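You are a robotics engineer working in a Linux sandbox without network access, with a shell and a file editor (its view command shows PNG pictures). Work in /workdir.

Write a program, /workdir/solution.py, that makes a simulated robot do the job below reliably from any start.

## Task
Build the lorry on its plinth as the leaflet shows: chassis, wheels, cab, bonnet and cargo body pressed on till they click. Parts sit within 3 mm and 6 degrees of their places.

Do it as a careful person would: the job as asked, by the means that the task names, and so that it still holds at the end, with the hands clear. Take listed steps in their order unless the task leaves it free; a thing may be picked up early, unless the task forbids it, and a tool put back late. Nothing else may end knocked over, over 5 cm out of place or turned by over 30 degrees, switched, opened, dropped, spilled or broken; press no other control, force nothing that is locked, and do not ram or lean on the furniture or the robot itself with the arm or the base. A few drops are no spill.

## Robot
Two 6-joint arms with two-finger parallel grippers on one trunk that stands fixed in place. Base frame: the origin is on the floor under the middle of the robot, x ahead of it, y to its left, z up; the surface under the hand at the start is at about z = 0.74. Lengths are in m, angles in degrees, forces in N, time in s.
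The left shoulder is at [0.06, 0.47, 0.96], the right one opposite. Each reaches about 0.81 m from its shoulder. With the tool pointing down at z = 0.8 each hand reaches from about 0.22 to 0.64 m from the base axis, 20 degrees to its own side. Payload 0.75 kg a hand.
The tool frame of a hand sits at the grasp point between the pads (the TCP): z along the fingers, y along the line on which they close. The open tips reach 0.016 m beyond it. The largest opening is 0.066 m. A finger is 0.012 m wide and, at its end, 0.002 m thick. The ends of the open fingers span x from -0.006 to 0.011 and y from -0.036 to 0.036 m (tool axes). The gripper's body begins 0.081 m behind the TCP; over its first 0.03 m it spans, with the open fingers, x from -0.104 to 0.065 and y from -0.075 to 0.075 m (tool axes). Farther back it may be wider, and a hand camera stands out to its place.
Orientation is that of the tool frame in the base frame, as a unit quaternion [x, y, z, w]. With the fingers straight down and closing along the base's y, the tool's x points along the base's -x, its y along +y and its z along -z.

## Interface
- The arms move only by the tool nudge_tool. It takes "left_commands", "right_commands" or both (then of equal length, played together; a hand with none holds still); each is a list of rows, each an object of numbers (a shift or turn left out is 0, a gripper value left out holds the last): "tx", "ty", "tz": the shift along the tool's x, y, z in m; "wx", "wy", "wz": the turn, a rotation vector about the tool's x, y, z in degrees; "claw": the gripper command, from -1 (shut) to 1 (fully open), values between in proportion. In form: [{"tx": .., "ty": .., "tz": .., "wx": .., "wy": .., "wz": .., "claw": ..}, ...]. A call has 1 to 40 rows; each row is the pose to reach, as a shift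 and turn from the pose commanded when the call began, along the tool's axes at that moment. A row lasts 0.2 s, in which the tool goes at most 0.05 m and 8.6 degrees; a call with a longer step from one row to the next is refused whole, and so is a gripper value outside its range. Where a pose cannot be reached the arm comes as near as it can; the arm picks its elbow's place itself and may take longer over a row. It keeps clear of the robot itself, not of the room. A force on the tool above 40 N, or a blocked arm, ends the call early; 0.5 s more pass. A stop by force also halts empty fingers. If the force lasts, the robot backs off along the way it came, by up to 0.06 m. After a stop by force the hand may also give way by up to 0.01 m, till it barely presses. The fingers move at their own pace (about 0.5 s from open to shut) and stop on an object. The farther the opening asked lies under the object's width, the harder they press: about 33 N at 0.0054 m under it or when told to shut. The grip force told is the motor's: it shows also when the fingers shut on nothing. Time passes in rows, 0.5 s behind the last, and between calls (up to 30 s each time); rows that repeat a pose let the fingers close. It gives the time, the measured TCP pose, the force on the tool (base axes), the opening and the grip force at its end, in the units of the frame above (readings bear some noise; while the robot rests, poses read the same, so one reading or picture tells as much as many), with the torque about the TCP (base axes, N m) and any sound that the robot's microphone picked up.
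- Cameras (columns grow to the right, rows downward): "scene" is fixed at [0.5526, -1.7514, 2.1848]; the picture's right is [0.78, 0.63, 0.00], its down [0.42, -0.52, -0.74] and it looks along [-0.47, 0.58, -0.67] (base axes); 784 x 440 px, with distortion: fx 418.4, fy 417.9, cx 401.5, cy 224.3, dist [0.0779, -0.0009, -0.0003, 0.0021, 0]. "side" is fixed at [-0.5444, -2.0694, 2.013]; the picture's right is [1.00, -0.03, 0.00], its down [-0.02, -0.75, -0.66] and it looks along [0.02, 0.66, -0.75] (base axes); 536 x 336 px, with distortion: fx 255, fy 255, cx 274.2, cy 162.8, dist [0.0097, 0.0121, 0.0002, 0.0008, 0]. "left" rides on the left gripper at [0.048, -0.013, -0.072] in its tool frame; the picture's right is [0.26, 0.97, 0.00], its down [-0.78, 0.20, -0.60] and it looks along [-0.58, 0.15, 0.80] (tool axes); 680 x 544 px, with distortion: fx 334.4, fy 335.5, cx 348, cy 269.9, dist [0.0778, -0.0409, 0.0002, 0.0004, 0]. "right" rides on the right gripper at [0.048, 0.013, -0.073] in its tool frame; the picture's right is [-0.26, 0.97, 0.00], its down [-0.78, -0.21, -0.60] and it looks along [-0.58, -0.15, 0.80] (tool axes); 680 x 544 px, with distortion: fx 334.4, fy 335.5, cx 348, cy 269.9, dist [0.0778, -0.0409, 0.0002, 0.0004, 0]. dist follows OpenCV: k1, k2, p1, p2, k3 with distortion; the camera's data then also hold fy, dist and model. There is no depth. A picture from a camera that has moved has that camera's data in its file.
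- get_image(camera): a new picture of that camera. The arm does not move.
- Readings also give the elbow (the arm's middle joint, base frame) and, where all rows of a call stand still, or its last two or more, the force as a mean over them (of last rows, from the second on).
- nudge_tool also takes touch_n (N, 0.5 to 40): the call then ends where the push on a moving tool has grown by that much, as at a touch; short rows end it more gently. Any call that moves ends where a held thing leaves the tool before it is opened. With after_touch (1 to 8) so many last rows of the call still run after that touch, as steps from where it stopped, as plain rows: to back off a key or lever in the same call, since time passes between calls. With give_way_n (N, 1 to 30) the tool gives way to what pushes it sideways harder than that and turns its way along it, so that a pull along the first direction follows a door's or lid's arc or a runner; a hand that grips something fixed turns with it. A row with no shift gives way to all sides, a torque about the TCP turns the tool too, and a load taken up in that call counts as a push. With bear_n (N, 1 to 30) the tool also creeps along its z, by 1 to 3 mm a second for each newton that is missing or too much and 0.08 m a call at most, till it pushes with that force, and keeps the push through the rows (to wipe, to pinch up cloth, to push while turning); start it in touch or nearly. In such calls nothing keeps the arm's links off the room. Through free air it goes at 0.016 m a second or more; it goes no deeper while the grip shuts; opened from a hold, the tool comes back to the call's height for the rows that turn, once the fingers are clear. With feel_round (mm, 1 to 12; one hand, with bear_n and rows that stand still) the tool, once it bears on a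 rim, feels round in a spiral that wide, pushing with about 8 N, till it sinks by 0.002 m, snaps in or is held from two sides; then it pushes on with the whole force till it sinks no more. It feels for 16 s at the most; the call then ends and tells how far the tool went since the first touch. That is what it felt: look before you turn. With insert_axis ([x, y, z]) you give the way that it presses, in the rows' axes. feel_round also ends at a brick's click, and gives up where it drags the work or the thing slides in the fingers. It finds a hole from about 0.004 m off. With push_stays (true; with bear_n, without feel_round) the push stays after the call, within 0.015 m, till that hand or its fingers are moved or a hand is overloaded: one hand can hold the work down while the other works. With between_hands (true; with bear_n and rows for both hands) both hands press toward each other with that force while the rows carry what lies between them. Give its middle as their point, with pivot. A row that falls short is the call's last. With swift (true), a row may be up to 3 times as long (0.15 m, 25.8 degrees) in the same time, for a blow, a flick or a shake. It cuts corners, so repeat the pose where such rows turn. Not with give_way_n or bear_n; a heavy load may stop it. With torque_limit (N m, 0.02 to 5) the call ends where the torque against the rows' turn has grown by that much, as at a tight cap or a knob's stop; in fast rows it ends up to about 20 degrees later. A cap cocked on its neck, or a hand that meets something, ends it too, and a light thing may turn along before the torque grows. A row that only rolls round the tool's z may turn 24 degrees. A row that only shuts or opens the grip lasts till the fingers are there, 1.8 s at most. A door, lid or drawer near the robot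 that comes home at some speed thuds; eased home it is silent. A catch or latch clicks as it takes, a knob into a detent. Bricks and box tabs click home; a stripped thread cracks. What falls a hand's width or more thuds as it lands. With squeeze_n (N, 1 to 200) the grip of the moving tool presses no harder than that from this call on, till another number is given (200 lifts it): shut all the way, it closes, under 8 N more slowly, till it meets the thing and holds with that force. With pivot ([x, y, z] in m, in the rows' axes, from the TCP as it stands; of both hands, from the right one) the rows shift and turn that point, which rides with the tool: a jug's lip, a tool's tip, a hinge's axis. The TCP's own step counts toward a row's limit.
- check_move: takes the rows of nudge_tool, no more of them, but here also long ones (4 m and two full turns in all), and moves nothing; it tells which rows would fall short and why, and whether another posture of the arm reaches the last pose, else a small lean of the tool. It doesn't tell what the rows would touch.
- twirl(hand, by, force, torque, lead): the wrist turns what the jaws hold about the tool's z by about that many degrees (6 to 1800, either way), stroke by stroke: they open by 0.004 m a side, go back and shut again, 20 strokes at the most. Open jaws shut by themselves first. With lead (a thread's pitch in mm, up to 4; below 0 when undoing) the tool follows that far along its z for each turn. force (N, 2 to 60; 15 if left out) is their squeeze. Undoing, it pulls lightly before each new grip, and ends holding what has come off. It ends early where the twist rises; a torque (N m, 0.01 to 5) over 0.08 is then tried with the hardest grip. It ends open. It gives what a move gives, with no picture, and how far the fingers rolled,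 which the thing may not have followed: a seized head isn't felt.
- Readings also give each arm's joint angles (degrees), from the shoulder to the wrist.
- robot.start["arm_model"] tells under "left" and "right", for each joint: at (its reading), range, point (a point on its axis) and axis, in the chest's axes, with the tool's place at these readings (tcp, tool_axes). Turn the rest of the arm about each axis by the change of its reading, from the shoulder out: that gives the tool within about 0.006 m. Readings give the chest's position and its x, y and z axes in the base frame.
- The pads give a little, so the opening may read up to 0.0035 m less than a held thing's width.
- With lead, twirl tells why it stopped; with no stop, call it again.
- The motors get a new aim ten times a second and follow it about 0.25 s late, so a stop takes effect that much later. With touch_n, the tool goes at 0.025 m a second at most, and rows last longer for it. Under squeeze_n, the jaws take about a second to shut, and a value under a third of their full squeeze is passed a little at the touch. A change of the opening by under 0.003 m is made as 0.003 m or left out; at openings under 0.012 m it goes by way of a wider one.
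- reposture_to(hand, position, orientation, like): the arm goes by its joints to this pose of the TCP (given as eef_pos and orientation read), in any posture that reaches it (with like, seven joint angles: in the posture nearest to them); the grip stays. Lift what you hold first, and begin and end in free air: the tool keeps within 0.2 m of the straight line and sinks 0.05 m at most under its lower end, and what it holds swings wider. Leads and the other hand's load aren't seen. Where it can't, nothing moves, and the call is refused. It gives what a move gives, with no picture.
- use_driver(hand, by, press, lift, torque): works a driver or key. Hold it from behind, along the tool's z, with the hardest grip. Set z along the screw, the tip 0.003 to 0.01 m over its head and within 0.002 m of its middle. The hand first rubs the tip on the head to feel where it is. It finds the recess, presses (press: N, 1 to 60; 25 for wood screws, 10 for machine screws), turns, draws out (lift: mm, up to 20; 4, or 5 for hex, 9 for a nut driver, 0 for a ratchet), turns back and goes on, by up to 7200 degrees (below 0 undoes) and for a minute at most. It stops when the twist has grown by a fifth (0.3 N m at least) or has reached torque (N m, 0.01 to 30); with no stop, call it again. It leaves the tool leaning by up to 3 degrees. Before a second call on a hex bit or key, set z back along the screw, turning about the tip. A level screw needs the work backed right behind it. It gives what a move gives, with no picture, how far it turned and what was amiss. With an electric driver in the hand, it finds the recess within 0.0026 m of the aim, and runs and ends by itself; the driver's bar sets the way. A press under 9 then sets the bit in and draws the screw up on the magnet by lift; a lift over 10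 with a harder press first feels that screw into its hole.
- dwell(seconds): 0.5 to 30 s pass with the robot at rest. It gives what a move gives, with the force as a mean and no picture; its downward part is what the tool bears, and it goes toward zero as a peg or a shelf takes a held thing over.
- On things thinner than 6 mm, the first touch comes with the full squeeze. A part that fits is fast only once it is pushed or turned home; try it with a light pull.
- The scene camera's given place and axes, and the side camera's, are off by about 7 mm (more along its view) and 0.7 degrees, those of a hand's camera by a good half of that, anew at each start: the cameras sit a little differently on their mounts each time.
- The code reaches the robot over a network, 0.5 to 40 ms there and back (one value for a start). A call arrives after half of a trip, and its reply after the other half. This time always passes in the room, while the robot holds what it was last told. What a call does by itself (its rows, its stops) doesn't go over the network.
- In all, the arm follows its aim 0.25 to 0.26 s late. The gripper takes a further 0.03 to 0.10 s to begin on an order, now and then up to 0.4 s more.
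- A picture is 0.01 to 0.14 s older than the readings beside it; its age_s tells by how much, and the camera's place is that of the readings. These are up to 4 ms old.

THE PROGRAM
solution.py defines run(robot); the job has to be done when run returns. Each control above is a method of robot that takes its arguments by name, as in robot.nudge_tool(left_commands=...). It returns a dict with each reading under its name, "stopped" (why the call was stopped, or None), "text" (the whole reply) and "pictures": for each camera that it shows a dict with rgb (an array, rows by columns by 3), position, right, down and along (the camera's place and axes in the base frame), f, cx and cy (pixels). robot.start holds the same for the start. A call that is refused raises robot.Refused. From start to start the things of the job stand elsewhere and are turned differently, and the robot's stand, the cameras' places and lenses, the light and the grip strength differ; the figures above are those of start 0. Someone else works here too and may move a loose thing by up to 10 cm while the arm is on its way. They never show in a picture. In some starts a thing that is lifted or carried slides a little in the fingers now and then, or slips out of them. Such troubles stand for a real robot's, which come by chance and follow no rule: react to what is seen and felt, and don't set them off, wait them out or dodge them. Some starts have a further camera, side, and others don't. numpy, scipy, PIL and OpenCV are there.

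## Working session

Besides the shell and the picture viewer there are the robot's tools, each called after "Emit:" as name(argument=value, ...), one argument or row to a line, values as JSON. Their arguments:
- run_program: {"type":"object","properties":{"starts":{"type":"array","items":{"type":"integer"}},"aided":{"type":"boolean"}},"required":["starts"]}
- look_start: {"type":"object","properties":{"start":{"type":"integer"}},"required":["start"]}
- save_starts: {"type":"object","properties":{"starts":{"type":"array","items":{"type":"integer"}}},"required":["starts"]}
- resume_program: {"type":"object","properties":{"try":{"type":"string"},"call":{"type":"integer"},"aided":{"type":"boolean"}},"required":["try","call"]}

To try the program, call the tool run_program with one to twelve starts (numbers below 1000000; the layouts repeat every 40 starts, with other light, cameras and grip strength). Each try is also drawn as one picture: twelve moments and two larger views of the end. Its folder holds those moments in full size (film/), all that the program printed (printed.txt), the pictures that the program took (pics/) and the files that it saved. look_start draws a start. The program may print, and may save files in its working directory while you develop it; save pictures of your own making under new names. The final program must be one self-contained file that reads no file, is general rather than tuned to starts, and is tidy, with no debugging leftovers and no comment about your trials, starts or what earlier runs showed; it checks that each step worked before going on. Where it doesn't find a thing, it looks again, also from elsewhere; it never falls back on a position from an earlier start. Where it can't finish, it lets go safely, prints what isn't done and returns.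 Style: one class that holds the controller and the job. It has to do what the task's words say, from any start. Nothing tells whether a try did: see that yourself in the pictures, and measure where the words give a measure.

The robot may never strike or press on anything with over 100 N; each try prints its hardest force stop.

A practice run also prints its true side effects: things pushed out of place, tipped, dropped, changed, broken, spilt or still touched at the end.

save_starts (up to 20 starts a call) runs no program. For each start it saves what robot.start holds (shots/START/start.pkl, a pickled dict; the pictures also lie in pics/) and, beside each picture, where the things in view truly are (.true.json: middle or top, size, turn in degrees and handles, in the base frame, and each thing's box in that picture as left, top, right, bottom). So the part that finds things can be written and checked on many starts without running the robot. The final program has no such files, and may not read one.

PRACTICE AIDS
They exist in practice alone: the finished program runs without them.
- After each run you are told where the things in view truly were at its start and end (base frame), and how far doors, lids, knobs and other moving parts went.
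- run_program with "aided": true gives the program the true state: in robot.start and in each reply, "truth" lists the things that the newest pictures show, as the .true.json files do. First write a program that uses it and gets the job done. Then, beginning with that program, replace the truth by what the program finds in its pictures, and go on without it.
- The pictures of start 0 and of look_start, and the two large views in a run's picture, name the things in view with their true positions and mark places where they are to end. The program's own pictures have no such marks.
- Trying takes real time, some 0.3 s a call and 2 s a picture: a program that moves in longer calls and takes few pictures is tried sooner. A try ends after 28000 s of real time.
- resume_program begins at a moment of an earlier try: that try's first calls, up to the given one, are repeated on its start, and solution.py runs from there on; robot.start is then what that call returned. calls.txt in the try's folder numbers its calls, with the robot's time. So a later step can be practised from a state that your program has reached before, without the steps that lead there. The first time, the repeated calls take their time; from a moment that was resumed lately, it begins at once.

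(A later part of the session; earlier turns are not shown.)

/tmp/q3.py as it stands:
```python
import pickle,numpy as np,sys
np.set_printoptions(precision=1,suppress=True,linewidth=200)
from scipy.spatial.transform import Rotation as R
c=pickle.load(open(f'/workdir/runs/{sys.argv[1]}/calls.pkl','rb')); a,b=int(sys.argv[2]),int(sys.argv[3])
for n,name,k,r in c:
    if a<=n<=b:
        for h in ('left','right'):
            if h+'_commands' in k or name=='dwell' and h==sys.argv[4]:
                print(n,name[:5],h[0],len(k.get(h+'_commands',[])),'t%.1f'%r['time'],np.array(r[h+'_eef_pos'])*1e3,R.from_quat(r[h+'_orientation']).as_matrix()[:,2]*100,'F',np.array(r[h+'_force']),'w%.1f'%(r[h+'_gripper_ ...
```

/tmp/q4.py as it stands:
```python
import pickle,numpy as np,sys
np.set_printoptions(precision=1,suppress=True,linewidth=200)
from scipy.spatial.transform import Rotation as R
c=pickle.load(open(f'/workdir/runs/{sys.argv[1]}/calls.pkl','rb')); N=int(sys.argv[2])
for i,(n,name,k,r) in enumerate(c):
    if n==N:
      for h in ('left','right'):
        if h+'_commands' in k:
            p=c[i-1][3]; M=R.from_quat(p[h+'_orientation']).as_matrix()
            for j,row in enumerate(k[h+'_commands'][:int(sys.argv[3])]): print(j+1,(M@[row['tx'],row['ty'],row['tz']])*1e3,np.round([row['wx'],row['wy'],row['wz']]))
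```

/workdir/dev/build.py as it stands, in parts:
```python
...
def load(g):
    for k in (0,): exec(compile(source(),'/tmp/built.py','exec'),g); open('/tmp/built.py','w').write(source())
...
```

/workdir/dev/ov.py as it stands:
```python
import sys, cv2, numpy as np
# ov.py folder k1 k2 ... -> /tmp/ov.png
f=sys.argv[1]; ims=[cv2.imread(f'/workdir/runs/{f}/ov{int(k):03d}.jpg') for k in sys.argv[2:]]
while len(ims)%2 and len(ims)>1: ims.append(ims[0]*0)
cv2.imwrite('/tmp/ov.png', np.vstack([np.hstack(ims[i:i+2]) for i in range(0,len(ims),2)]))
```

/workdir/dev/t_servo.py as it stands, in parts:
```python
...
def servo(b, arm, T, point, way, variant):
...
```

View /tmp/ov.png

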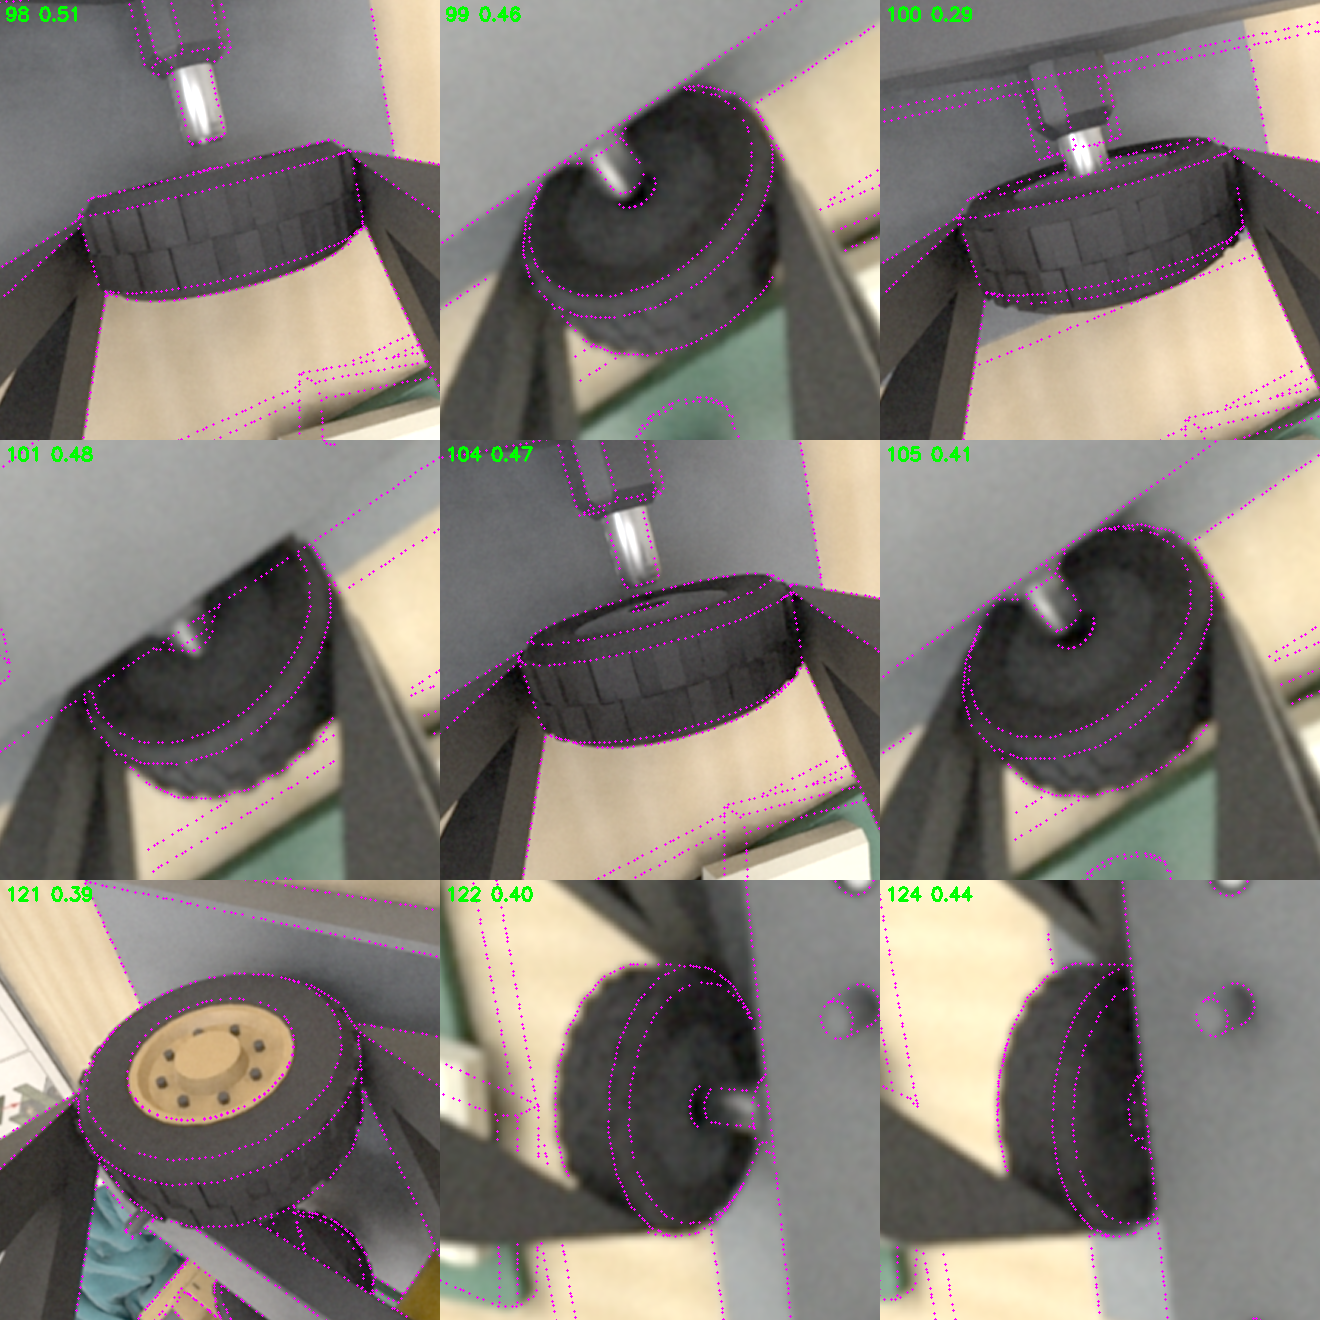

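```bash
cd /workdir; cat > /tmp/q5.py <<'E'
import pickle,numpy as np,sys
np.set_printoptions(precision=1,suppress=True,linewidth=220)
def traces(folder):
    f=open(f'/workdir/runs/{folder}/servo.pkl','rb')
    while True:
        try: yield pickle.load(f)
        except EOFError: return
if __name__=='__main__':
  for tag,n,t in traces(sys.argv[1]):
    if tag.startswith(sys.argv[2]):
        print(tag,n); print(' '.join('%.1f(%.1f,%.1f,%.1f|%.0f,%.0f)'%(r[0],r[5],r[6],r[7],r[2],r[3]) for r in t[::int(sys.argv[3])]))
E
python3 /tmp/q5.py 027_start11 "4 wheel" 2; python3 /tmp/q5.py 027_start0 "4 wheel" 2; grep -hE "wheel: (crept|before)" runs/027_start{0,2,3,11}/log.txt | cut -c1-70
```

```text
4 wheel 589
14.6(-0.8,0.0,0.5|0,3) 13.8(-0.5,0.0,0.1|0,3) 12.8(0.3,-0.0,1.0|0,5) 11.4(0.1,-0.0,-0.1|0,4) 9.7(0.3,0.0,-0.5|0,5) 9.2(-0.2,0.0,-0.1|1,10) 9.1(-0.3,0.0,-0.3|3,12) 9.0(-0.4,0.0,-0.2|4,12) 9.0(-0.5,0.0,0.0|3,13) 8.9(-0.5,0.0,0.2|3,7) 8.5(-0.4,-0.0,0.8|3,8) 8.3(-0.4,-0.0,0.9|4,12) 8.2(-0.4,-0.0,0.8|2,11) 8.0(-0.4,-0.0,1.2|2,12) 5.2(0.2,-0.0,0.8|0,7) 4.6(-0.4,-0.0,0.5|2,13) 3.7(-0.9,0.0,0.8|2,15) 2.9(-1.0,0.0,0.8|2,15) 1.8(-1.7,0.0,0.8|2,15) 0.3(-2.4,0.0,0.6|2,15) -0.2(-2.9,0.0,0.7|4,15) -1.3(-2.8,0.0,0.7|4,16)
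4 wheel 660
14.5(-0.2,-0.0,-0.2|0,2) 11.6(0.4,0.0,-0.3|0,5) 10.0(0.4,0.0,-0.1|1,6) 9.3(-0.5,-0.0,-0.1|1,10) 9.3(-0.5,-0.0,-0.2|2,10) 9.3(-0.6,-0.0,-0.2|3,12) 9.2(-0.6,-0.0,-0.1|4,12) 9.1(-0.6,-0.0,0.0|4,12) 9.1(-0.6,-0.0,0.0|4,12) 9.1(-0.7,-0.0,0.1|4,10) 9.0(-0.7,-0.0,0.2|4,11) 8.5(-1.1,-0.0,1.3|3,14) 8.1(-1.3,-0.0,1.6|2,11) 7.7(-1.4,-0.0,2.0|3,12) 7.7(-1.4,-0.0,2.0|3,12) 7.7(-1.4,-0.0,2.0|1,10) 7.7(-1.2,-0.0,2.0|4,11) 7.7(-1.2,-0.0,2.0|4,10) 7.6(-1.1,-0.0,1.9|4,10) 7.5(-1.3,-0.0,1.9|4,11) 7.4(-1.4,-0.0,1.9|4,11) 4.1(-1.8,-0.0,1.5|1,16) 3.6(-2.0,-0.0,1.5|3,16) 2.3(-2.7,-0.0,1.6|2,16) 2.0(-2.9,-0.0,1.6|4,16) 0.9(-3.5,-0.1,1.7|4,17) 0.4(-3.7,-0.1,1.7|5,16) -1.0(-4.1,-0.1,1.7|5,17) -0.9(-4.1,-0.1,1.7|7,15)
4 wheel 757
13.8(-0.4,-0.0,-0.1|0,4) 12.6(0.3,0.0,-0.8|0,5) 11.7(-0.4,-0.0,-0.4|1,6) 10.3(-0.2,-0.0,-0.1|1,6) 8.6(-0.1,-0.0,-0.1|0,5) 6.2(0.1,0.0,0.1|0,6) 3.8(0.0,0.0,-0.0|0,5) 0.9(-0.1,-0.0,0.6|0,6) -0.3(-0.5,-0.0,0.9|1,7) -0.8(-0.8,-0.0,1.0|1,10) -1.2(-0.7,-0.0,1.1|3,13)
4 wheel 497
15.1(-0.2,0.0,0.6|0,3) 14.0(-0.4,0.0,0.1|0,4) 13.2(-0.8,0.0,0.7|0,5) 11.3(0.8,-0.0,1.2|0,6) 12.0(0.9,-0.1,2.6|-2,-2) 10.9(0.1,-0.0,1.0|0,6) 10.1(-0.6,0.0,0.5|1,10) 10.0(-0.7,0.0,0.5|1,5) 9.9(-0.8,0.0,0.8|1,8) 9.8(-0.9,0.0,1.0|2,7) 9.7(-1.1,0.0,1.0|0,7) 9.7(-1.0,0.0,1.1|0,6) 9.6(-1.0,0.0,1.1|1,6) 9.5(-0.8,0.0,1.2|0,7) 9.5(-0.9,0.0,1.3|1,3) 9.5(-0.9,0.0,1.3|2,2) 9.5(-0.7,0.0,1.3|2,7) 9.6(-0.7,0.0,1.3|3,3) 9.7(-0.7,0.0,1.2|4,3) 9.7(-0.7,0.0,1.2|4,5) 9.7(-0.8,0.0,1.2|4,1) 9.9(-0.6,0.0,1.5|5,-1) 10.2(-0.6,0.0,1.9|5,-1) 10.4(-0.6,0.0,2.0|5,0) 10.5(-0.4,0.0,2.0|5,4) 10.6(-0.4,0.0,2.1|5,3) 10.6(-0.4,0.0,2.1|5,3) 10.6(-0.4,0.0,2.1|5,3) 10.6(-0.5,0.0,2.1|5,1) 10.8(-0.4,-0.0,2.3|6,-0) 11.4(-0.1,-0.0,3.2|7,0) 11.4(0.2,-0.0,3.3|7,3) 11.4(0.3,-0.0,3.3|7,4) 11.4(0.3,-0.0,3.3|7,4) 11.4(0.3,-0.0,3.3|7,3) 11.4(0.4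,-0.0,3.3|7,4) 11.4(0.7,-0.1,3.2|7,3) 11.4(0.8,-0.1,3.2|7,3)
4 wheel 567
13.1(0.4,-0.0,-1.0|0,4) 12.1(-0.0,-0.0,0.5|0,6) 10.6(-0.8,0.0,0.6|0,7) 10.5(-0.7,0.0,0.7|0,-0) 10.1(-0.6,0.0,1.3|-0,2) 10.2(-0.8,0.0,1.7|-0,6) 10.2(-0.8,0.0,1.7|1,6) 10.2(-0.8,0.0,1.7|1,2) 10.1(-0.8,0.0,1.8|2,1) 10.3(-0.7,0.0,1.7|3,3) 10.2(-0.6,0.0,1.7|3,6) 10.2(-0.6,0.0,1.6|4,2) 10.3(-0.6,0.0,1.6|5,2) 10.3(-0.6,0.0,1.8|5,-1) 10.3(-0.5,0.0,1.8|5,1) 10.4(-0.4,0.0,1.8|5,1) 10.5(-0.4,0.0,1.9|5,2) 10.5(-0.3,-0.0,1.9|6,5) 10.6(-0.3,-0.0,1.9|6,1) 10.6(-0.2,-0.0,2.2|6,-1) 10.8(-0.1,-0.0,2.3|6,-1) 10.9(-0.0,-0.0,2.4|7,-1) 11.3(0.7,-0.1,3.4|7,-0) 11.4(0.9,-0.1,3.4|7,4) 11.4(1.0,-0.1,3.4|7,4) 11.3(1.1,-0.1,3.6|7,5) 11.3(1.1,-0.1,3.6|7,5) 11.3(1.3,-0.1,3.6|7,4)
4 wheel 607
14.4(-0.1,0.0,-0.7|0,1) 13.8(-0.3,0.0,-1.5|0,4) 13.1(-0.5,0.0,0.3|0,5) 10.1(-0.4,0.0,0.3|0,5) 8.7(-0.2,0.0,0.3|0,6) 7.4(-0.1,0.0,0.3|1,6) 5.0(-0.2,0.0,0.3|0,6) 2.8(-0.0,-0.0,0.6|1,6) 0.1(-0.6,0.0,0.3|1,10) -0.2(-0.7,0.0,0.6|2,13) -0.3(-0.7,0.0,0.5|4,14) -0.4(-0.8,0.0,0.5|7,10)
  315 1 wheel: before [-2.  -2.2 17. ] [ 0.  -0.3  0.4]
  335 1 wheel: crept [-0.4  0.4  1.2] [0.3 0.5 0.4]
  423 2 wheel: before [ 0.4  0.3 15.1] [0.1 0.1 0.1]
  438 2 wheel: crept [0.7 0.1 1.8] [ 0.3 -0.1  0.2]
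  536 3 wheel: before [ 2.  -0.2 16.5] [ 0.1  0.  -0.1]
  555 3 wheel: crept [-0.2  0.3  1.1] [-0.3  0.2 -0. ]
  654 4 wheel: before [ 1.8 -2.5 18.1] [-0.1 -0.3 -0.3]
  715 4 wheel: crept [-0.9 -5.9 14.4] [0.8 3.2 1.9]
  729 4 wheel: before [-0.1 -0.3 15.9] [ 0.   0.1 -0.1]
  773 4 wheel: crept [-1.2 -6.  14.5] [0.9 2.2 1.7]
  787 4 wheel: before [ 0.8 -0.6 17.9] [ 0.1 -0.3 -0. ]
  809 4 wheel: crept [ 0.3 -0.4  2.7] [0.  0.2 0.5]
 2492 18 wheel: before [ 0.4 -0.2 17.7] [ 0.1 -0.2  0. ]
 2510 18 wheel: crept [-0.2 -0.4  1.3] [0.3 0.1 0.1]
  237 1 wheel: before [ 0.3 -0.1 16. ] [ 0.1 -0.1 -0.2]
  254 1 wheel: crept [ 0.5 -0.2  1.5] [-0.1 -0.8 -0.2]
  361 2 wheel: before [ 1.   0.4 16.6] [-0.2 -0.1  0.2]
  380 2 wheel: crept [ 0.5 -0.2  1.6] [-0.5 -0.7  0.3]
  489 3 wheel: before [-0.6 -0.5 16.6] [-0.1  0.1  0.2]
  508 3 wheel: crept [-0.3 -0.3  1.1] [0.2 0.5 0.4]
  605 4 wheel: before [-0.5 -0.5 16.1] [0.1 0.1 0.1]
  636 4 wheel: crept [-0.1 -0.3  1.5] [-0.2 -0.3  0.1]
 2547 18 wheel: before [-0.1 -0.3 16.8] [-0.1  0.   0.1]
 2568 18 wheel: crept [ 0.4 -0.1  1.1] [ 0.2 -0.5  0.3]
  249 1 wheel: before [ 0.7 -0.6 16.6] [ 0.  -0.2 -0.2]
  269 1 wheel: crept [ 1.  -0.2  1.5] [-0.1  0.  -0.3]
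  374 2 wheel: before [ 1.8  0.5 17.2] [ 0.1 -0.2  0.1]
  397 2 wheel: crept [ 1.  -0.4  1.7] [-0.3 -0.   0.1]
  507 3 wheel: before [-0.8 -0.2 15.6] [ 0.  -0.   0.1]
  527 3 wheel: crept [-0.4 -0.1  1. ] [ 0.1  0.3 -0.1]
  635 4 wheel: before [-2.3  1.3 16.9] [-0.2  0.3 -0.2]
  658 4 wheel: crept [-0.2 -0.1  2.3] [-0.3  0.8  0. ]
 2247 18 wheel: before [-0.1 -0.2 17. ] [-0.1  0.1  0. ]
 2272 18 wheel: crept [ 0.4 -0.2  1.6] [ 0.4 -0.4 -0.2]
  367 1 wheel: before [-0.   0.1 17.1] [-0.2  0.1 -0. ]
  384 1 wheel: crept [-0.8  0.3  1.1] [-0.2  0.5 -0. ]
  542 2 wheel: before [ 1.1  0.5 16.3] [0.  0.  0.1]
  565 2 wheel: crept [ 1.1 -0.3  1.3] [ 0.2 -0.2  0.2]
  664 3 wheel: before [ 1.  -1.1 16.1] [ 0.  -0.   0.2]
  692 3 wheel: crept [ 0.3 -0.6  1.2] [ 0.2 -1.4  0.2]
  882 4 wheel: before [-1.3  1.  17.3] [ 0.   0.3 -0.2]
  916 4 wheel: crept [ 0.1 -0.   4.8] [-1.8 -6.  -0.8]
  926 4 wheel: before [-0.1 -0.  16.6] [-0.3  0.  -0.1]
  971 4 wheel: crept [-0.7  0.6  5.1] [ -2.8 -11.1   0.1]
 1128 4 wheel: before [-0.2 -0.3 15.5] [-0.1 -0.2  0.1]
 1146 4 wheel: crept [-1.5  1.   1.2] [-0.2 -0.5  0.2]
```

```bash
cd /workdir; cat src/d_arm.py | sed -n 1,120p; cat > /tmp/q6.py <<'E'
import pickle,numpy as np,sys
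np.set_printoptions(precision=1,suppress=True,linewidth=200)
c=pickle.load(open(f'/workdir/runs/{sys.argv[1]}/calls.pkl','rb')); a,b,e=map(int,sys.argv[2:5]); h=sys.argv[5]
for n,name,k,r in c:
    if a<=n<=b and n%e==0:
        print(n,np.array(r[h+'_joint angles']),np.array(r[h+'_eef_pos'])*1e3,np.array(r[h+'_force']),[l[:90] for l in r['text'].splitlines() if not l.startswith(('time','left','right','chest','head'))])
E
python3 /tmp/q6.py 027_start0 420 497 5 right; python3 /tmp/q6.py 027_start0 584 607 4 right;  python3 /tmp/q6.py 027_start11 548 589 8 right
```

```text
# ---------------------------------------------------------------- the arm (side 1 is the left one; degrees)

TABLE = 0.74
UPPER_ARM, FOREARM, HAND, CRANK = 0.30594, 0.3, 0.1997, 11.31
JOINT_LOW, JOINT_HIGH = np.array([-100, -95, 22, -140, 9, -170]), np.array([120, 68, 165, 140, 122, 170])
JOINT_ZERO = np.array([0, 0.09, -0.11, 0, 0.04, -0.06])
FULL_OPENING = 0.066
PINCH_POINT = np.array([0.0036, 0, 0.012])
TIP_CORNERS = np.array([[x, y, 0.0157] for x in (-0.0014, 0.0086) for y in (-0.002, 0.002)])
# How far each joint gives under load, in degrees per N m.
COMPLIANCE = np.array([0.39, 0.145, 0.18, 0.8, 0.32, 4.5])
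# The share of its aim's lead that a joint makes up in one call while it sticks.
CREEPING = np.array([0.045, 0.025, 0.08, 0.06, 0.06, 0.06])


def about(axis, degrees):
    """Turns about a unit axis by any array of angles."""
    K, angles = np.cross(np.eye(3), axis), np.radians(degrees)[..., None, None]
    return np.eye(3) + np.sin(angles) * K + (1 - np.cos(angles)) * (K @ K)


def forward(side, q):
    """The tool pose for one or many sets of joint angles, with each joint's axis and a point on it."""
    q = np.asarray(q, float)
    waist = about(Z, -side * q[..., 0])
    fore = waist @ about(Y, q[..., 1] + q[..., 2])
    rolled = fore @ about(Z, -side * q[..., 3])
    tool = np.tile(np.eye(4), q.shape[:-1] + (1, 1))
    tool[..., :3, :3] = rolled @ about(Y, q[..., 4]) @ about(Z, -side * q[..., 5])
    shoulder = np.zeros(q.shape[:-1] + (3,)) + [0.06, 0.47 * side, 0.96]
    elbow = shoulder + (waist @ about(Y, q[..., 1] + CRANK))[..., 2] * UPPER_ARM
    wrist = elbow + fore[..., 2] * FOREARM
    tool[..., :3, 3] = wrist + tool[..., :3, 2] * HAND
    axes = [-side * waist[..., 2], waist[..., 1], waist[..., 1], -side * fore[..., 2], rolled[..., 1], -side * tool[..., :3, 2]]
    return Record(tool=tool, axes=np.stack(axes, -2), points=np.stack([shoulder, shoulder, elbow, wrist, wrist, wrist], -2))


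def joints_for(side, T):
    """Joint angles for one or many tool poses; out of reach, the elbow comes out straight."""
    wrist = T[..., :3, 3] - T[..., :3, 2] * HAND - [0.06, 0.47 * side, 0.96]
    cosine = ((wrist ** 2).sum(-1) - UPPER_ARM ** 2 - FOREARM ** 2) / (2 * UPPER_ARM * FOREARM)
    bend = np.arccos(np.clip(cosine, -1, 1))
    waist = np.degrees(np.arctan2(wrist[..., 1], wrist[..., 0]))
    lift = np.degrees(np.arctan2(np.hypot(wrist[..., 0], wrist[..., 1]), wrist[..., 2])
                      - np.arctan2(FOREARM * np.sin(bend), UPPER_ARM + FOREARM * np.cos(bend)))
    M = np.swapaxes(about(Z, waist) @ about(Y, lift + np.degrees(bend)), -1, -2) @ T[..., :3, :3]
    roll, pitch, spin = np.degrees([np.arctan2(M[..., 1, 2], M[..., 0, 2]), np.arccos(np.clip(M[..., 2, 2], -1, 1)),
                                    np.arctan2(M[..., 2, 1], -M[..., 2, 0])])
    return np.stack([-side * waist, lift - CRANK, np.degrees(bend) + CRANK, -side * roll, pitch, -side * spin], -1)


def point_rates(side, q, point):
    """How far a point in the tool's axes moves, and how far the tool turns, for a degree of each joint."""
    chain = forward(side, q)
    return np.radians(np.c_[np.cross(chain.axes, apply(chain.tool, point) - chain.points), chain.axes].T)


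def fused(side, T, angles):
    """The joint angles that best fit a rounded tool pose and rounded joint readings."""
    q = joints_for(side, T)
    rates = point_rates(side, q, np.zeros(3)) * np.repeat([1000, 50], 3)[:, None]
    return q + np.linalg.solve(rates.T @ rates + np.eye(6), np.clip(angles - q, -0.3, 0.3))


def joint_room(q):
    return np.minimum(q - JOINT_LOW, JOINT_HIGH - q).min(-1)


def gravity_load(side, q):
    """The weight of the arm as a torque on each joint, per unit of the tool's reach."""
    chain = forward(side, q)
    masses = np.stack([chain.points[..., 2, :], chain.points[..., 3, :], chain.tool[..., :3, 3]], -2)
    carried = np.array([[0, 0, 0], [1.5, 1.2, 0.6], [0, 1.2, 0.6], [0, 0, 3], [0, 0, 3], [0, 0, 0]])
    levers = carried @ masses - carried.sum(1)[:, None] * chain.points
    return (np.cross(levers, -Z) * chain.axes).sum(-1)


def give(side, q, force, point):
    """How far the joints give when a point in the tool's axes pushes with a force."""
    chain = forward(side, q)
    levers = (chain.tool @ np.r_[point, 1])[..., None, :3] - chain.points
    return (np.cross(levers, force) * chain.axes).sum(-1) * COMPLIANCE


def downward_turns():
    """Tool orientations of all spins that lean by up to 50 degrees from straight down."""
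    leans = [turn(Z, heading) @ turn(Y, 180 - lean) for lean in range(0, 51, 10) for heading in range(0, 360, 20 if lean else 360)]
    return (np.array(leans)[:, None] @ about(Z, np.arange(0, 360, 22.5))).reshape(-1, 3, 3)


def offering_poses():
    """Tool poses in the air between the arms, in which one hand may hold a part out to the other."""
    turns = [Rotation.align_vectors([way], [Z])[0].as_matrix() for way in DIRECTIONS[DIRECTIONS[:, 2] < 0.2]]
    turns = (np.array(turns)[:, None] @ about(Z, np.arange(0, 360, 22.5))).reshape(-1, 3, 3)
    places = [(x, y, z) for x in (0.3, 0.36, 0.42) for y in (-0.12, -0.06, 0, 0.08, 0.18) for z in (0.86, 0.92, 0.98)]
    return pose(np.array(places)[:, None], turns).reshape(-1, 4, 4)


def shortlist(tools, costs, count):
    """The indices of the cheapest few tool poses that differ clearly from each other."""
    kept, left = [], np.argsort(costs)[:np.isfinite(costs).sum()]
    while len(left) and len(kept) < count:
        kept.append(left[0])
        left = left[np.linalg.norm((tools[left] - tools[left[0]]) * [1, 1, 1, 50], axis=(1, 2)) > 0.5]
    return np.array(kept, int)


def opening_for(width, play):
    return float(np.clip(width + 2 * play, 0.013, FULL_OPENING))


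def camera_mount(side):
    u, _, v = np.linalg.svd(np.array([[0.257 * side, 0.9665, 0], [-0.775, 0.206 * side, -0.597], [-0.577, 0.153 * side, 0.802]]).T)
    return pose((0.0477, -0.0125 * side, -0.0725), u @ v)


def finger_solids():
    """One finger, with y counted outward from its tip's inner face."""
420 [ 46.3  64.4   0.   50.6 -29.5  14.2 -26.7] [578.2  38.2 787.9] [-2.  -2.3 -0.2] []
425 [ 46.4  64.6   0.   50.2 -29.8  14.2 -26.2] [579.   39.8 789.8] [-2.2 -5.1  2.5] []
430 [ 46.6  65.    0.   49.8 -30.7  14.2 -25.3] [577.6  41.9 787.4] [ 2.5  2.4 -0.8] []
435 [ 46.7  65.6   0.   48.1 -28.8  15.6 -27.2] [579.3  43.9 789.4] [-7.1 -8.6  3.4] []
440 [ 46.8  65.6   0.   48.5 -32.1  14.8 -23.7] [579.4  44.1 788.7] [-5.4 -6.6  6.2] []
445 [ 46.8  65.6   0.   48.6 -31.9  14.6 -24. ] [579.5  44.2 788.6] [-5.1 -6.2  7.3] []
450 [ 46.9  65.6   0.   48.8 -34.1  14.3 -21.5] [579.2  44.4 788.3] [-2.2 -3.1  7.5] []
455 [ 46.9  65.6   0.   49.1 -35.2  14.  -20.3] [578.9  44.4 788.2] [-1.9 -5.6  6.7] []
460 [ 47.   65.6   0.   49.2 -36.5  14.  -18.7] [578.8  44.3 788.2] [ 1.1 -5.2  6.2] []
465 [ 47.1  65.5   0.   49.6 -38.7  13.7 -16.5] [578.5  44.  787.7] [6.  0.9 7.1] []
470 [ 47.   65.4   0.   49.8 -38.8  13.6 -16.4] [578.4  43.6 787.2] [ 2.8 -4.1  6.9] []
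475 [ 47.   65.4   0.   49.8 -38.8  13.6 -16.4] [578.4  43.5 787.2] [ 3.3 -3.   6.2] []
480 [ 47.1  65.4   0.   50.1 -40.7  13.4 -14.4] [578.2  43.3 786.9] [5.6 0.  7.6] []
485 [ 47.1  65.3   0.   50.4 -41.5  13.3 -14.1] [577.5  42.8 785.8] [ 3.1 -4.2  7.6] []
490 [ 47.1  65.3   0.   50.5 -41.5  13.3 -14.1] [577.4  42.8 785.8] [ 2.7 -3.5  8.6] []
495 [ 47.2  65.2   0.   50.5 -41.5  13.3 -14.1] [577.   42.8 785.9] [ 4.4 -2.6  8.9] []
584 [ 47.8  65.9   0.   46.4 -34.9  20.7 -20.7] [578.4  40.8 790. ] [-0.8 -0.7  0. ] []
588 [ 47.8  66.3   0.   46.  -35.4  20.5 -20.2] [578.8  42.1 788.9] [-4.  -4.4  1.7] []
592 [ 48.1  67.2   0.   44.3 -34.7  21.2 -20.8] [578.7  46.4 788.9] [-2.8 -5.4  1. ] []
596 [ 48.3  68.2   0.   42.2 -33.7  22.3 -21.8] [578.9  50.2 788.9] [-4.7 -6.   2.2] []
600 [ 48.7  69.7   0.   39.  -32.1  23.9 -23.5] [579.5  55.1 788.8] [ -6.9 -10.1   3. ] []
604 [ 48.7  70.4   0.   37.3 -30.8  25.4 -24.9] [579.7  55.6 788.7] [-12. -14.   5.] []
552 [ 43.3  58.    0.   56.   -4.8  28.7 127.8] [561.4  -8.9 787.9] [-4.1 -4.2  1.1] []
560 [ 43.5  58.7   0.   54.4  -5.3  30.1 128.3] [562.   -6.5 788.1] [-11.5 -11.9   4.2] []
568 [ 43.6  58.9   0.   54.3  -6.   29.9 129.1] [562.   -5.7 787. ] [ -7.8 -11.5   4.3] []
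576 [ 43.8  59.6   0.   52.6  -5.7  31.  128.9] [562.2  -2.1 787.4] [-10.8 -12.6   4.2] []
584 [ 44.1  60.9   0.   49.9  -6.6  32.6 129.9] [564.3   2.2 787.4] [-11.4 -15.2   4.6] []
```

```bash
cd /workdir; f() { sed 's/head pan[^|]*//' | cut -c1-${1:-190}; }; sed -n '/1022 8 bonnet: plan/,/1210 8 bonnet: result/p' runs/027_start2/log.txt | grep -vE "g0 *$" | f 170 | sed 's/ left:.*plin:/ plin:/' | tail -n +7; sed -n '/1345 10 seat: plan/,/1426 10 seat: SETB/p' runs/027_start2/log.txt | f 200| sed 's/ left:.*plin:/ plin:/'
```

```text
  #713 nudge_ l n20 [  98.6 -271.3  -87.6] F[ 0.  -0.8 -1.1] w45.5 g32 
  look [140] tool [-0.2 -0.2 -0.8] plinth [ 0.1 -0.3 -0. ] hand [-0.2  0.1 -0.1 -0.1 -0.1  0.1] plin:0.64/889 whee:0.44/59 bonn:0.58/1040 carg
  look [141, 142] tool [ 0.1  0.  -0.1] plinth [-0. -0. -0.] hand [ 0.  -0.  -0.  -0.1  0.   0. ] plin:0.62/3437 engi:0.45/135 bonn:0.55/1578 
  #721 nudge_ l n4 [-0.2 -0.9 12.6] F[ 0.3  0.5 -0.6] w45.5 g32 
  #722 nudge_ l n3 [-0.  -0.  -0.3] F[ 0.1  1.8 -1.4] w45.5 g32 
  #723 nudge_ l n3 [-0.1 -0.1 -0.2] F[-1.4  2.6 -1.7] w45.5 g32 
  #724 nudge_ l n3 [-0.1 -0.2 -0.2] F[-1.1  2.2 -1. ] w45.5 g32 
  look [143, 144] tool [-0.1 -0.1 -0.2] plinth [-0.  0.  0.] hand [ 0.  0.  0.  0. -0.  0.] plin:0.62/3329 bonn:0.55/1628 carg:0.54/439
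 1066 8 bonnet: before [ 0.3 -0.5 54.8] [-0.1 -0.1 -0.1]
        truth: est-true rel. plinth [-0.4 -0.  -0.5] tilt 0 (plinth [ 1.1 -2.3  0.4])
  creep e40 n41 (left/aside/press) 44.3/1.6/0 43.4/0.3/0 42.4/0.8/0 39.9/0.9/0 38.2/0.6/0 37.3/1.0/0 36.8/0.6/-0 34.9/0.1/0 33.0/0.3/0 30.2/0.3/0 28.3/1.0/0 25.5/0.1/0 23
  look [145, 146] tool [ 0.2 -0.3 -0.1] plinth [-0.1 -0.  -0.1] hand [ 0.1  0.  -0.   0.1 -0.  -0. ] plin:0.64/3268 bonn:0.57/1311 carg:0.55/1
 1099 8 bonnet: crept [ 0.2 -0.8  9. ] [-0.2 -0.4  0.5]
        truth: est-true rel. plinth [ 0.3 -0.2 -0.3] tilt 0 (plinth [ 1.  -2.3  0.4])
  #796 nudge_ l n1 [ 0.1 -0.2  1.1] F[ 0.8  2.4 15.7] w45.5 g32 heard: snap
  creep e4 n24 (left/aside/press) 6.7/1.1/0 6.7/1.4/0 6.1/0.9/-1 5.3/0.7/0 4.5/0.9/0 4.3/0.9/0 4.2/0.8/0 3.9/0.5/0 3.9/0.5/1 3.2/0.5/0 3.1/0.5/1 3.1/0.5/1 2.9/0.4/0 2.5/0
  look [147, 148] tool [ 0.2 -0.  -0.1] plinth [-0.   0.1  0. ] hand [-0.3 -0.1  0.1 -0.3  0.9  0. ] plin:0.66/3153 bonn:0.58/1149 carg:0.55/15
 1120 8 bonnet: crept [-0.   0.1  0. ] [-0.3  0.1  0.3]
        truth: est-true rel. plinth [ 0.3 -0.1 -0.3] tilt 0 (plinth [ 1.  -2.3  0.4])
  #801 nudge_ l n3 [-0.6  4.6  6. ] F[ 1.7 -1.7 11.8] w45.5 g32 
  #802 nudge_ l n3 [-1.2  0.5  2. ] F[ 0.2 -1.5 17.3] w45.5 g32 
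  #803 nudge_ l n3 [ 1.  -0.2  1.8] F[ 1.1 -0.3 20.4] w45.5 g32 
  #804 nudge_ l n3 [-0.8  1.9  2.8] F[ 0.6 -1.6 20.9] w45.5 g32 
  #805 nudge_ l n3 [1.  1.  3.8] F[ 0.   0.1 24.2] w45.5 g32 
  #806 nudge_ l n3 [ -2.4  -7.4 -25. ] F[-0.7  0.   0.4] w45.5 g32 
  look [149, 150] tool [ 0.  -0.  -0.1] plinth [-0.  0. -0.] hand [-0.  -0.  -0.1 -0.2  0.1 -0. ] plin:0.66/3149 bonn:0.59/1197 carg:0.56/152
  look [151, 152] tool [-0.4  0.1 -0.1] plinth [ 0. -0.  0.] plin:0.64/4819 bonn:0.62/1244 carg:0.54/382
  #817 nudge_ l n2 [0. 0. 0.] F[-0.8 -0.6 -1.6] w0.0 g25 
  #818 nudge_ l n28 [  40.8 -397.6  130.3] F[ 0.5 -1.  -0.6] w0.0 g25 
  look [153] tool [ 0.2  0.3 -0.8] plinth [ 0. -0.  0.] plin:0.54/1437 bonn:0.48/691 carg:0.57/452 drum:0.48/66
  #821 nudge_ l n5 [-3.1 -0.4 31.6] F[ 0.3  1.9 -1.2] w0.0 g25 
  #822 nudge_ l n3 [0.  0.1 0.1] F[-1.1  2.7 -0.8] w0.0 g25 
  look [154] tool [-0.4  0.   0. ] plinth [ 0. -0. -0.] plin:0.52/1469 bonn:0.47/751 carg:0.54/407
  #825 nudge_ l n3 [0.1 0.2 3.8] F[-1.4  1.7 -0.3] w0.0 g25 
  #826 nudge_ l n3 [-0.2 -0.1 -0. ] F[ 0.2  0.7 -0.9] w0.0 g25 
  #827 nudge_ l n3 [ 0.1 -0.1  0.1] F[0.  0.3 0.3] w0.0 g25 
  #828 nudge_ l n3 [-1.8 -8.4 16.4] F[ 0.  -1.  10.4] w0.0 g26 
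  #829 nudge_ l n3 [-1.5 -1.1  4. ] F[ 0.6 -2.  13.6] w0.0 g25 
  #830 nudge_ l n3 [-1.3 -0.7  3.3] F[ 2.6 -1.  21.2] w0.0 g25 
  #831 nudge_ l n3 [ 2.7 -0.6  2.3] F[ 0.3 -0.2 24.6] w0.0 g25 
  #832 nudge_ l n3 [-0.2 -1.4  2.6] F[ 1.1 -1.2 26.8] w0.0 g25 
  #833 nudge_ l n3 [ 0.1 -1.4  3.1] F[ 0.1 -1.3 27.4] w0.0 g26 
  #834 nudge_ l n3 [-1.2 -0.5  1.7] F[ 1.1  0.  26.7] w0.0 g25 
  #835 nudge_ l n3 [  3.3  12.7 -33.5] F[-1.5  2.2  0.7] w0.0 g25 
  #836 nudge_ l n3 [ 0.3  0.2 -4.9] F[ 0.6 -0.9 -0.7] w0.0 g25 
  #837 nudge_ l n5 [  3.4   1.6 -28.8] F[-0.6  1.7 -0.4] w0.0 g26 
  look [155] tool [ 0.3  0.2 -0.6] plinth [ 0.2 -0.1 -0. ] plin:0.56/1452 bonn:0.50/696 carg:0.57/445 drum:0.50/64
  #840 nudge_ l n28 [ 186.4 -355.1 -130.3] F[0.8 0.2 1.4] w0.0 g25 
  #841 nudge_ l n2 [0. 0. 0.] F[ 0.  -1.2  0.4] w0.0 g25 
  #842 nudge_ l n28 [  40.5 -397.4  129.9] F[-1.3  2.2 -0.2] w0.0 g26 
  look [156] tool [ 0.3  0.4 -0.9] plinth [ 0. -0.  0.] plin:0.55/1485 bonn:0.49/748 carg:0.57/454 drum:0.53/65
  #845 nudge_ l n5 [-3.2 -0.4 31.8] F[-0.1  0.4 -0.5] w0.0 g25 
  look [157] tool [-0.3  0.2  0.1] plinth [ 0.  0. -0.] plin:0.52/1534 bonn:0.48/810 carg:0.55/411
  #848 nudge_ l n3 [0. 0. 4.] F[-1.   2.5 -0.5] w0.0 g25 
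  #849 nudge_ l n3 [-2.  -8.1 16.2] F[ 1.  -1.4 16.4] w0.0 g25 
  #850 nudge_ l n3 [ 0.  -0.2  2.6] F[ 0.1  0.4 18.7] w0.0 g25 
  #851 nudge_ l n3 [ 0.3 -1.2  1.7] F[ 0.8 -1.7 19.2] w0.0 g25 
  #852 nudge_ l n3 [-0.9 -0.7  3.1] F[ 0.9 -2.1 21. ] w0.0 g25 
  #853 nudge_ l n3 [-1.1 -1.   3.7] F[ 0.6  0.8 24.2] w0.0 g25 
  #854 nudge_ l n3 [ 1.  -2.9  4.8] F[-0.4 -0.2 31.6] w0.0 g25 
  #855 nudge_ l n3 [-0.8 -0.   0.1] F[ 0.  -1.1 30.8] w0.0 g25 
  #856 nudge_ l n3 [  4.   12.1 -32. ] F[-0.8  0.6  1.6] w0.0 g25 
  #857 nudge_ l n3 [ 0.2  0.1 -5. ] F[-1.2  1.4 -0.4] w0.0 g26 
  #858 nudge_ l n5 [  2.9   0.5 -28.4] F[ 0.1  1.2 -0.7] w0.0 g25 
  look [158] tool [ 0.1  0.1 -0.5] plinth [ 0.1 -0.   0. ] plin:0.56/1441 bonn:0.50/699 carg:0.56/441 drum:0.51/59
 1210 8 bonnet: result [0.1 0.6 0.5] score 0.50 click False 
 1345 10 seat: plan left 4.5 regrasp False hands 0 [-5.5 -0.  44.9] [166.3   0.   68.9]
  #952 nudge_ l n2 [0. 0. 0.] F[ 0.4 -0.6  0.3] w48.8 g0 
  #953 nudge_ l n37 [ 46.9 -15.7  37.1] F[ 0.1  0.8 -1.3] w48.8 g0 
  look [176] tool [-0.9  1.   0.7] plinth [0. 0. 0.] plin:0.20/196 seat:0.49/238
  #956 nudge_ l n5 [ 2.5 -3.2 23.8] F[-0.2  0.  -1. ] w48.8 g0 
  look [177] tool [0.3 0.1 0. ] plinth [0. 0. 0.] plin:0.17/218 seat:0.50/265
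  #959 nudge_ l n4 [ 1.3 -1.  20. ] F[ 0.  -0.8 -0.8] w48.8 g0 
  #960 nudge_ l n3 [ 0.2 -0.  -0. ] F[ 0.2  0.9 -1.3] w48.8 g0 
  look [178] tool [ 0.2 -0.1 -0. ] plinth [0. 0. 0.] plin:0.16/198 seat:0.52/285
  #963 nudge_ l n2 [0. 0. 0.] F[-0.9  0.4 -0.1] w24.8 g32 
  #964 nudge_ l n5 [ 19.1   1.2 -22.3] F[ 1.1 -0.4  0.1] w24.8 g32 
  #965 nudge_ l n40 [222.  -58.3 -50. ] F[-0.9  1.9 -0.5] w24.8 g32 
  #966 nudge_ l n15 [-99.1   6.8  16.4] F[ 1.2  0.  -1.4] w24.8 g32 
  look [179] tool [ 0.6  0.9 -1.2] plinth [-0.2 -0.9  0.1] hand [-0.2 -0.4  0.6  0.1 -0.5 -0.3] plin:0.57/1566 stee:0.32/140 seat:0.51/267 wind:0.56/126 roof:0.67/223 drum:
  #969 nudge_ r n2 [0. 0. 0.] F[ 0.2 -0.4 -0.1] w65.9 g0 
  #970 nudge_ r n25 [-77.8 466.6 161.5] F[-2.2 -1.6  0.1] w65.9 g0 
  look [180, 181] tool [ 0.3 -0.  -0.1] plinth [ 0.  0. -0.] hand [ 0.3 -0.  -0.6  0.5  0.5 -0.3] plin:0.58/3967 stee:0.26/256 seat:0.49/534 roof:0.61/164 drum:0.44/47 whee
  #974 nudge_ l n9 [-56.8   0.7  47.9] F[-1.1  1.9 15.5] w24.8 g32 heard: pop
  #975 nudge_ l n4 [-0.8  0.1  0.1] F[ 0.6  1.3 13.8] w24.8 g32 
  #976 nudge_ l n4 [-1.  -0.2  0.4] F[ 0.5  0.4 15.3] w24.8 g32 
  #977 nudge_ l n4 [-0.9 -0.3  0.4] F[ 1.9  2.4 14.3] w24.8 g32 
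  look [182, 183] tool [-0.1  0.6 -0.7] plinth [ 0. -0. -0.] hand [ 0. -0. -0. -0.  0.  0.] plin:0.47/4299 chas:0.45/3923 cab:0.25/1467 stee:0.13/266 seat:0.20/342 roof:0.6
 1398 10 seat: before [ 5.7 -5.5 33.1] [-1.4 -1.7 -0.5]
        truth: est-true rel. plinth [ 4.4 -0.3 -3. ] tilt 15 (plinth [ 0.9 -2.1  0.5])
  #981 nudge_ l n4 [-1.  -0.8  0.9] F[ 0.1  0.4 15.8] w24.8 g32 
  #982 nudge_ l n4 [-0.9 -0.4  0.4] F[ 0.8 -0.6 14.8] w24.8 g32 
  #983 nudge_ l n4 [-0.9 -0.3  0.3] F[ 1.7 -0.3 15.6] w24.8 g32 
  #984 nudge_ l n4 [-0.8 -0.2  0.3] F[ 3.5  0.3 13.3] w24.8 g32 
  creep e9 n17 (left/aside/press) 31.8/6.7/0 31.8/6.3/-4 32.4/5.4/-7 32.8/4.3/-9 33.5/3.4/-10 33.9/2.4/-10 34.4/0.8/-10 34.5/0.8/-6 34.6/0.8/-3 34.6/0.8/-1 34.3/0.9/1 33.9/2.2/1 33.7/2.1/-3 33.7/1.5/-
 1419 10 seat: search seat from 0.24 [-12.5   0.2   5.2] [ 0.7 16.7 -0.3]
  look [184, 185] tool [-0.3  0.5 -0.4] plinth [-0.1 -0.1 -0. ] hand [  5.9   0.3  -2.   -0.1 -20.1   0.6] plin:0.49/4284 cab:0.32/1445 stee:0.07/169 seat:0.50/432 roof:0.6
 1419 10 seat: crept [-12.9   0.3  39.6] [-0.4 18.1 -0.8]
        truth: est-true rel. plinth [ 0.4 -0.8  0.4] tilt 18 (plinth [ 0.8 -2.1  0.5])
  #1006 nudge_ l n6 [-6.4  1.  14.6] F[ 1.8  5.8 15.5] w24.8 g32 heard: snap
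  look [186, 187] tool [-0.1  0.1 -0.6] plinth [ 0.1 -0.1 -0. ] hand [  4.1   0.1  -0.8   0.4 -13.3  -0.1] plin:0.52/4120 cab:0.42/1412 stee:0.08/156 seat:0.46/421 roof:0.6
 1426 10 seat: SETBACK RuntimeError('the seat sits badly in the fingers') 
```

```bash
cd /workdir; python3 dev/ov.py 027_start2 180 181 182 183; python3 /tmp/q3.py 027_start2 966 977 x; python3 /tmp/q4.py 027_start2 974 12; python3 /tmp/q6.py 027_start2 966 977 1 left
```

```text
966 nudge l 15 t1378.5 [350.   40.9 942. ] [ 75.   -4.4 -66. ] F [ 1.2  0.  -1.4] w24.8 
969 nudge r 2 t1381.7 [ 315.1 -469.  1032.3] [  7.6   0.2 -99.7] F [ 0.2 -0.4 -0.1] w65.9 
970 nudge r 25 t1387.5 [404.6  -4.8 866.2] [-45.2  62.9 -63.2] F [-2.2 -1.6  0.1] w65.9 
974 nudge l 9 t1393.0 [354.6  35.9 889.7] [ 76.4  -8.  -64.1] F [-1.1  1.9 15.5] w24.8  heard: pop
975 nudge l 4 t1394.4 [354.5  35.9 889.4] [ 76.5  -8.3 -63.8] F [ 0.6  1.3 13.8] w24.8 
976 nudge l 4 t1395.7 [354.2  36.2 889. ] [ 76.3  -8.3 -64. ] F [ 0.5  0.4 15.3] w24.8 
977 nudge l 4 t1397.0 [354.2  36.2 888.9] [ 76.3  -8.5 -64. ] F [ 1.9  2.4 14.3] w24.8 
1 [ -1.7   1.1 -23.7] [ 1. -1.  1.]
2 [ -1.7   1.4 -34.2] [ 1. -1.  1.]
3 [ -1.6   1.8 -44.7] [ 1. -1.  2.]
4 [ -1.7   2.  -55.2] [ 0. -1.  2.]
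5 [ -1.9   2.2 -65.7] [ 0. -1.  2.]
6 [ -2.2   2.3 -76.3] [ 0. -1.  2.]
7 [ -2.4   2.5 -86.8] [-0. -1.  2.]
8 [ -2.4   2.5 -86.8] [-0. -1.  2.]
9 [ -1.5  -1.1 -74.3] [-1. -0.  1.]
966 [ 71.6  23.9   0.   93.1 -56.6  56.8 -81. ] [350.   40.9 942. ] [ 1.2  0.  -1.4] []
967 [ 71.6  23.9   0.   93.1 -56.6  56.8 -81. ] [350.  41. 942.] [ 0.6 -1.1 -0.2] []
969 [ 71.6  23.9   0.   93.2 -56.6  56.8 -81. ] [350.   41.1 942.1] [ 0.9 -1.4 -0.2] []
970 [ 71.5  23.8   0.   93.2 -56.6  56.9 -81. ] [350.1  41.5 942.3] [ 0.1 -0.3 -0.6] []
971 [ 71.5  23.8   0.   93.2 -56.6  56.9 -81. ] [350.1  41.5 942.3] [ 0.8 -0.4 -0.5] []
974 [ 71.2  29.1   0.   96.7 -64.7  50.5 -71. ] [354.6  35.9 889.7] [-1.1  1.9 15.5] ['heard: pop']
975 [ 71.3  29.1   0.   96.9 -65.   50.4 -70.4] [354.5  35.9 889.4] [ 0.6  1.3 13.8] []
976 [ 71.2  29.1   0.   97.  -65.   50.2 -70.7] [354.2  36.2 889. ] [ 0.5  0.4 15.3] []
977 [ 71.2  29.    0.   97.  -64.9  50.2 -70.6] [354.2  36.2 888.9] [ 1.9  2.4 14.3] []
```

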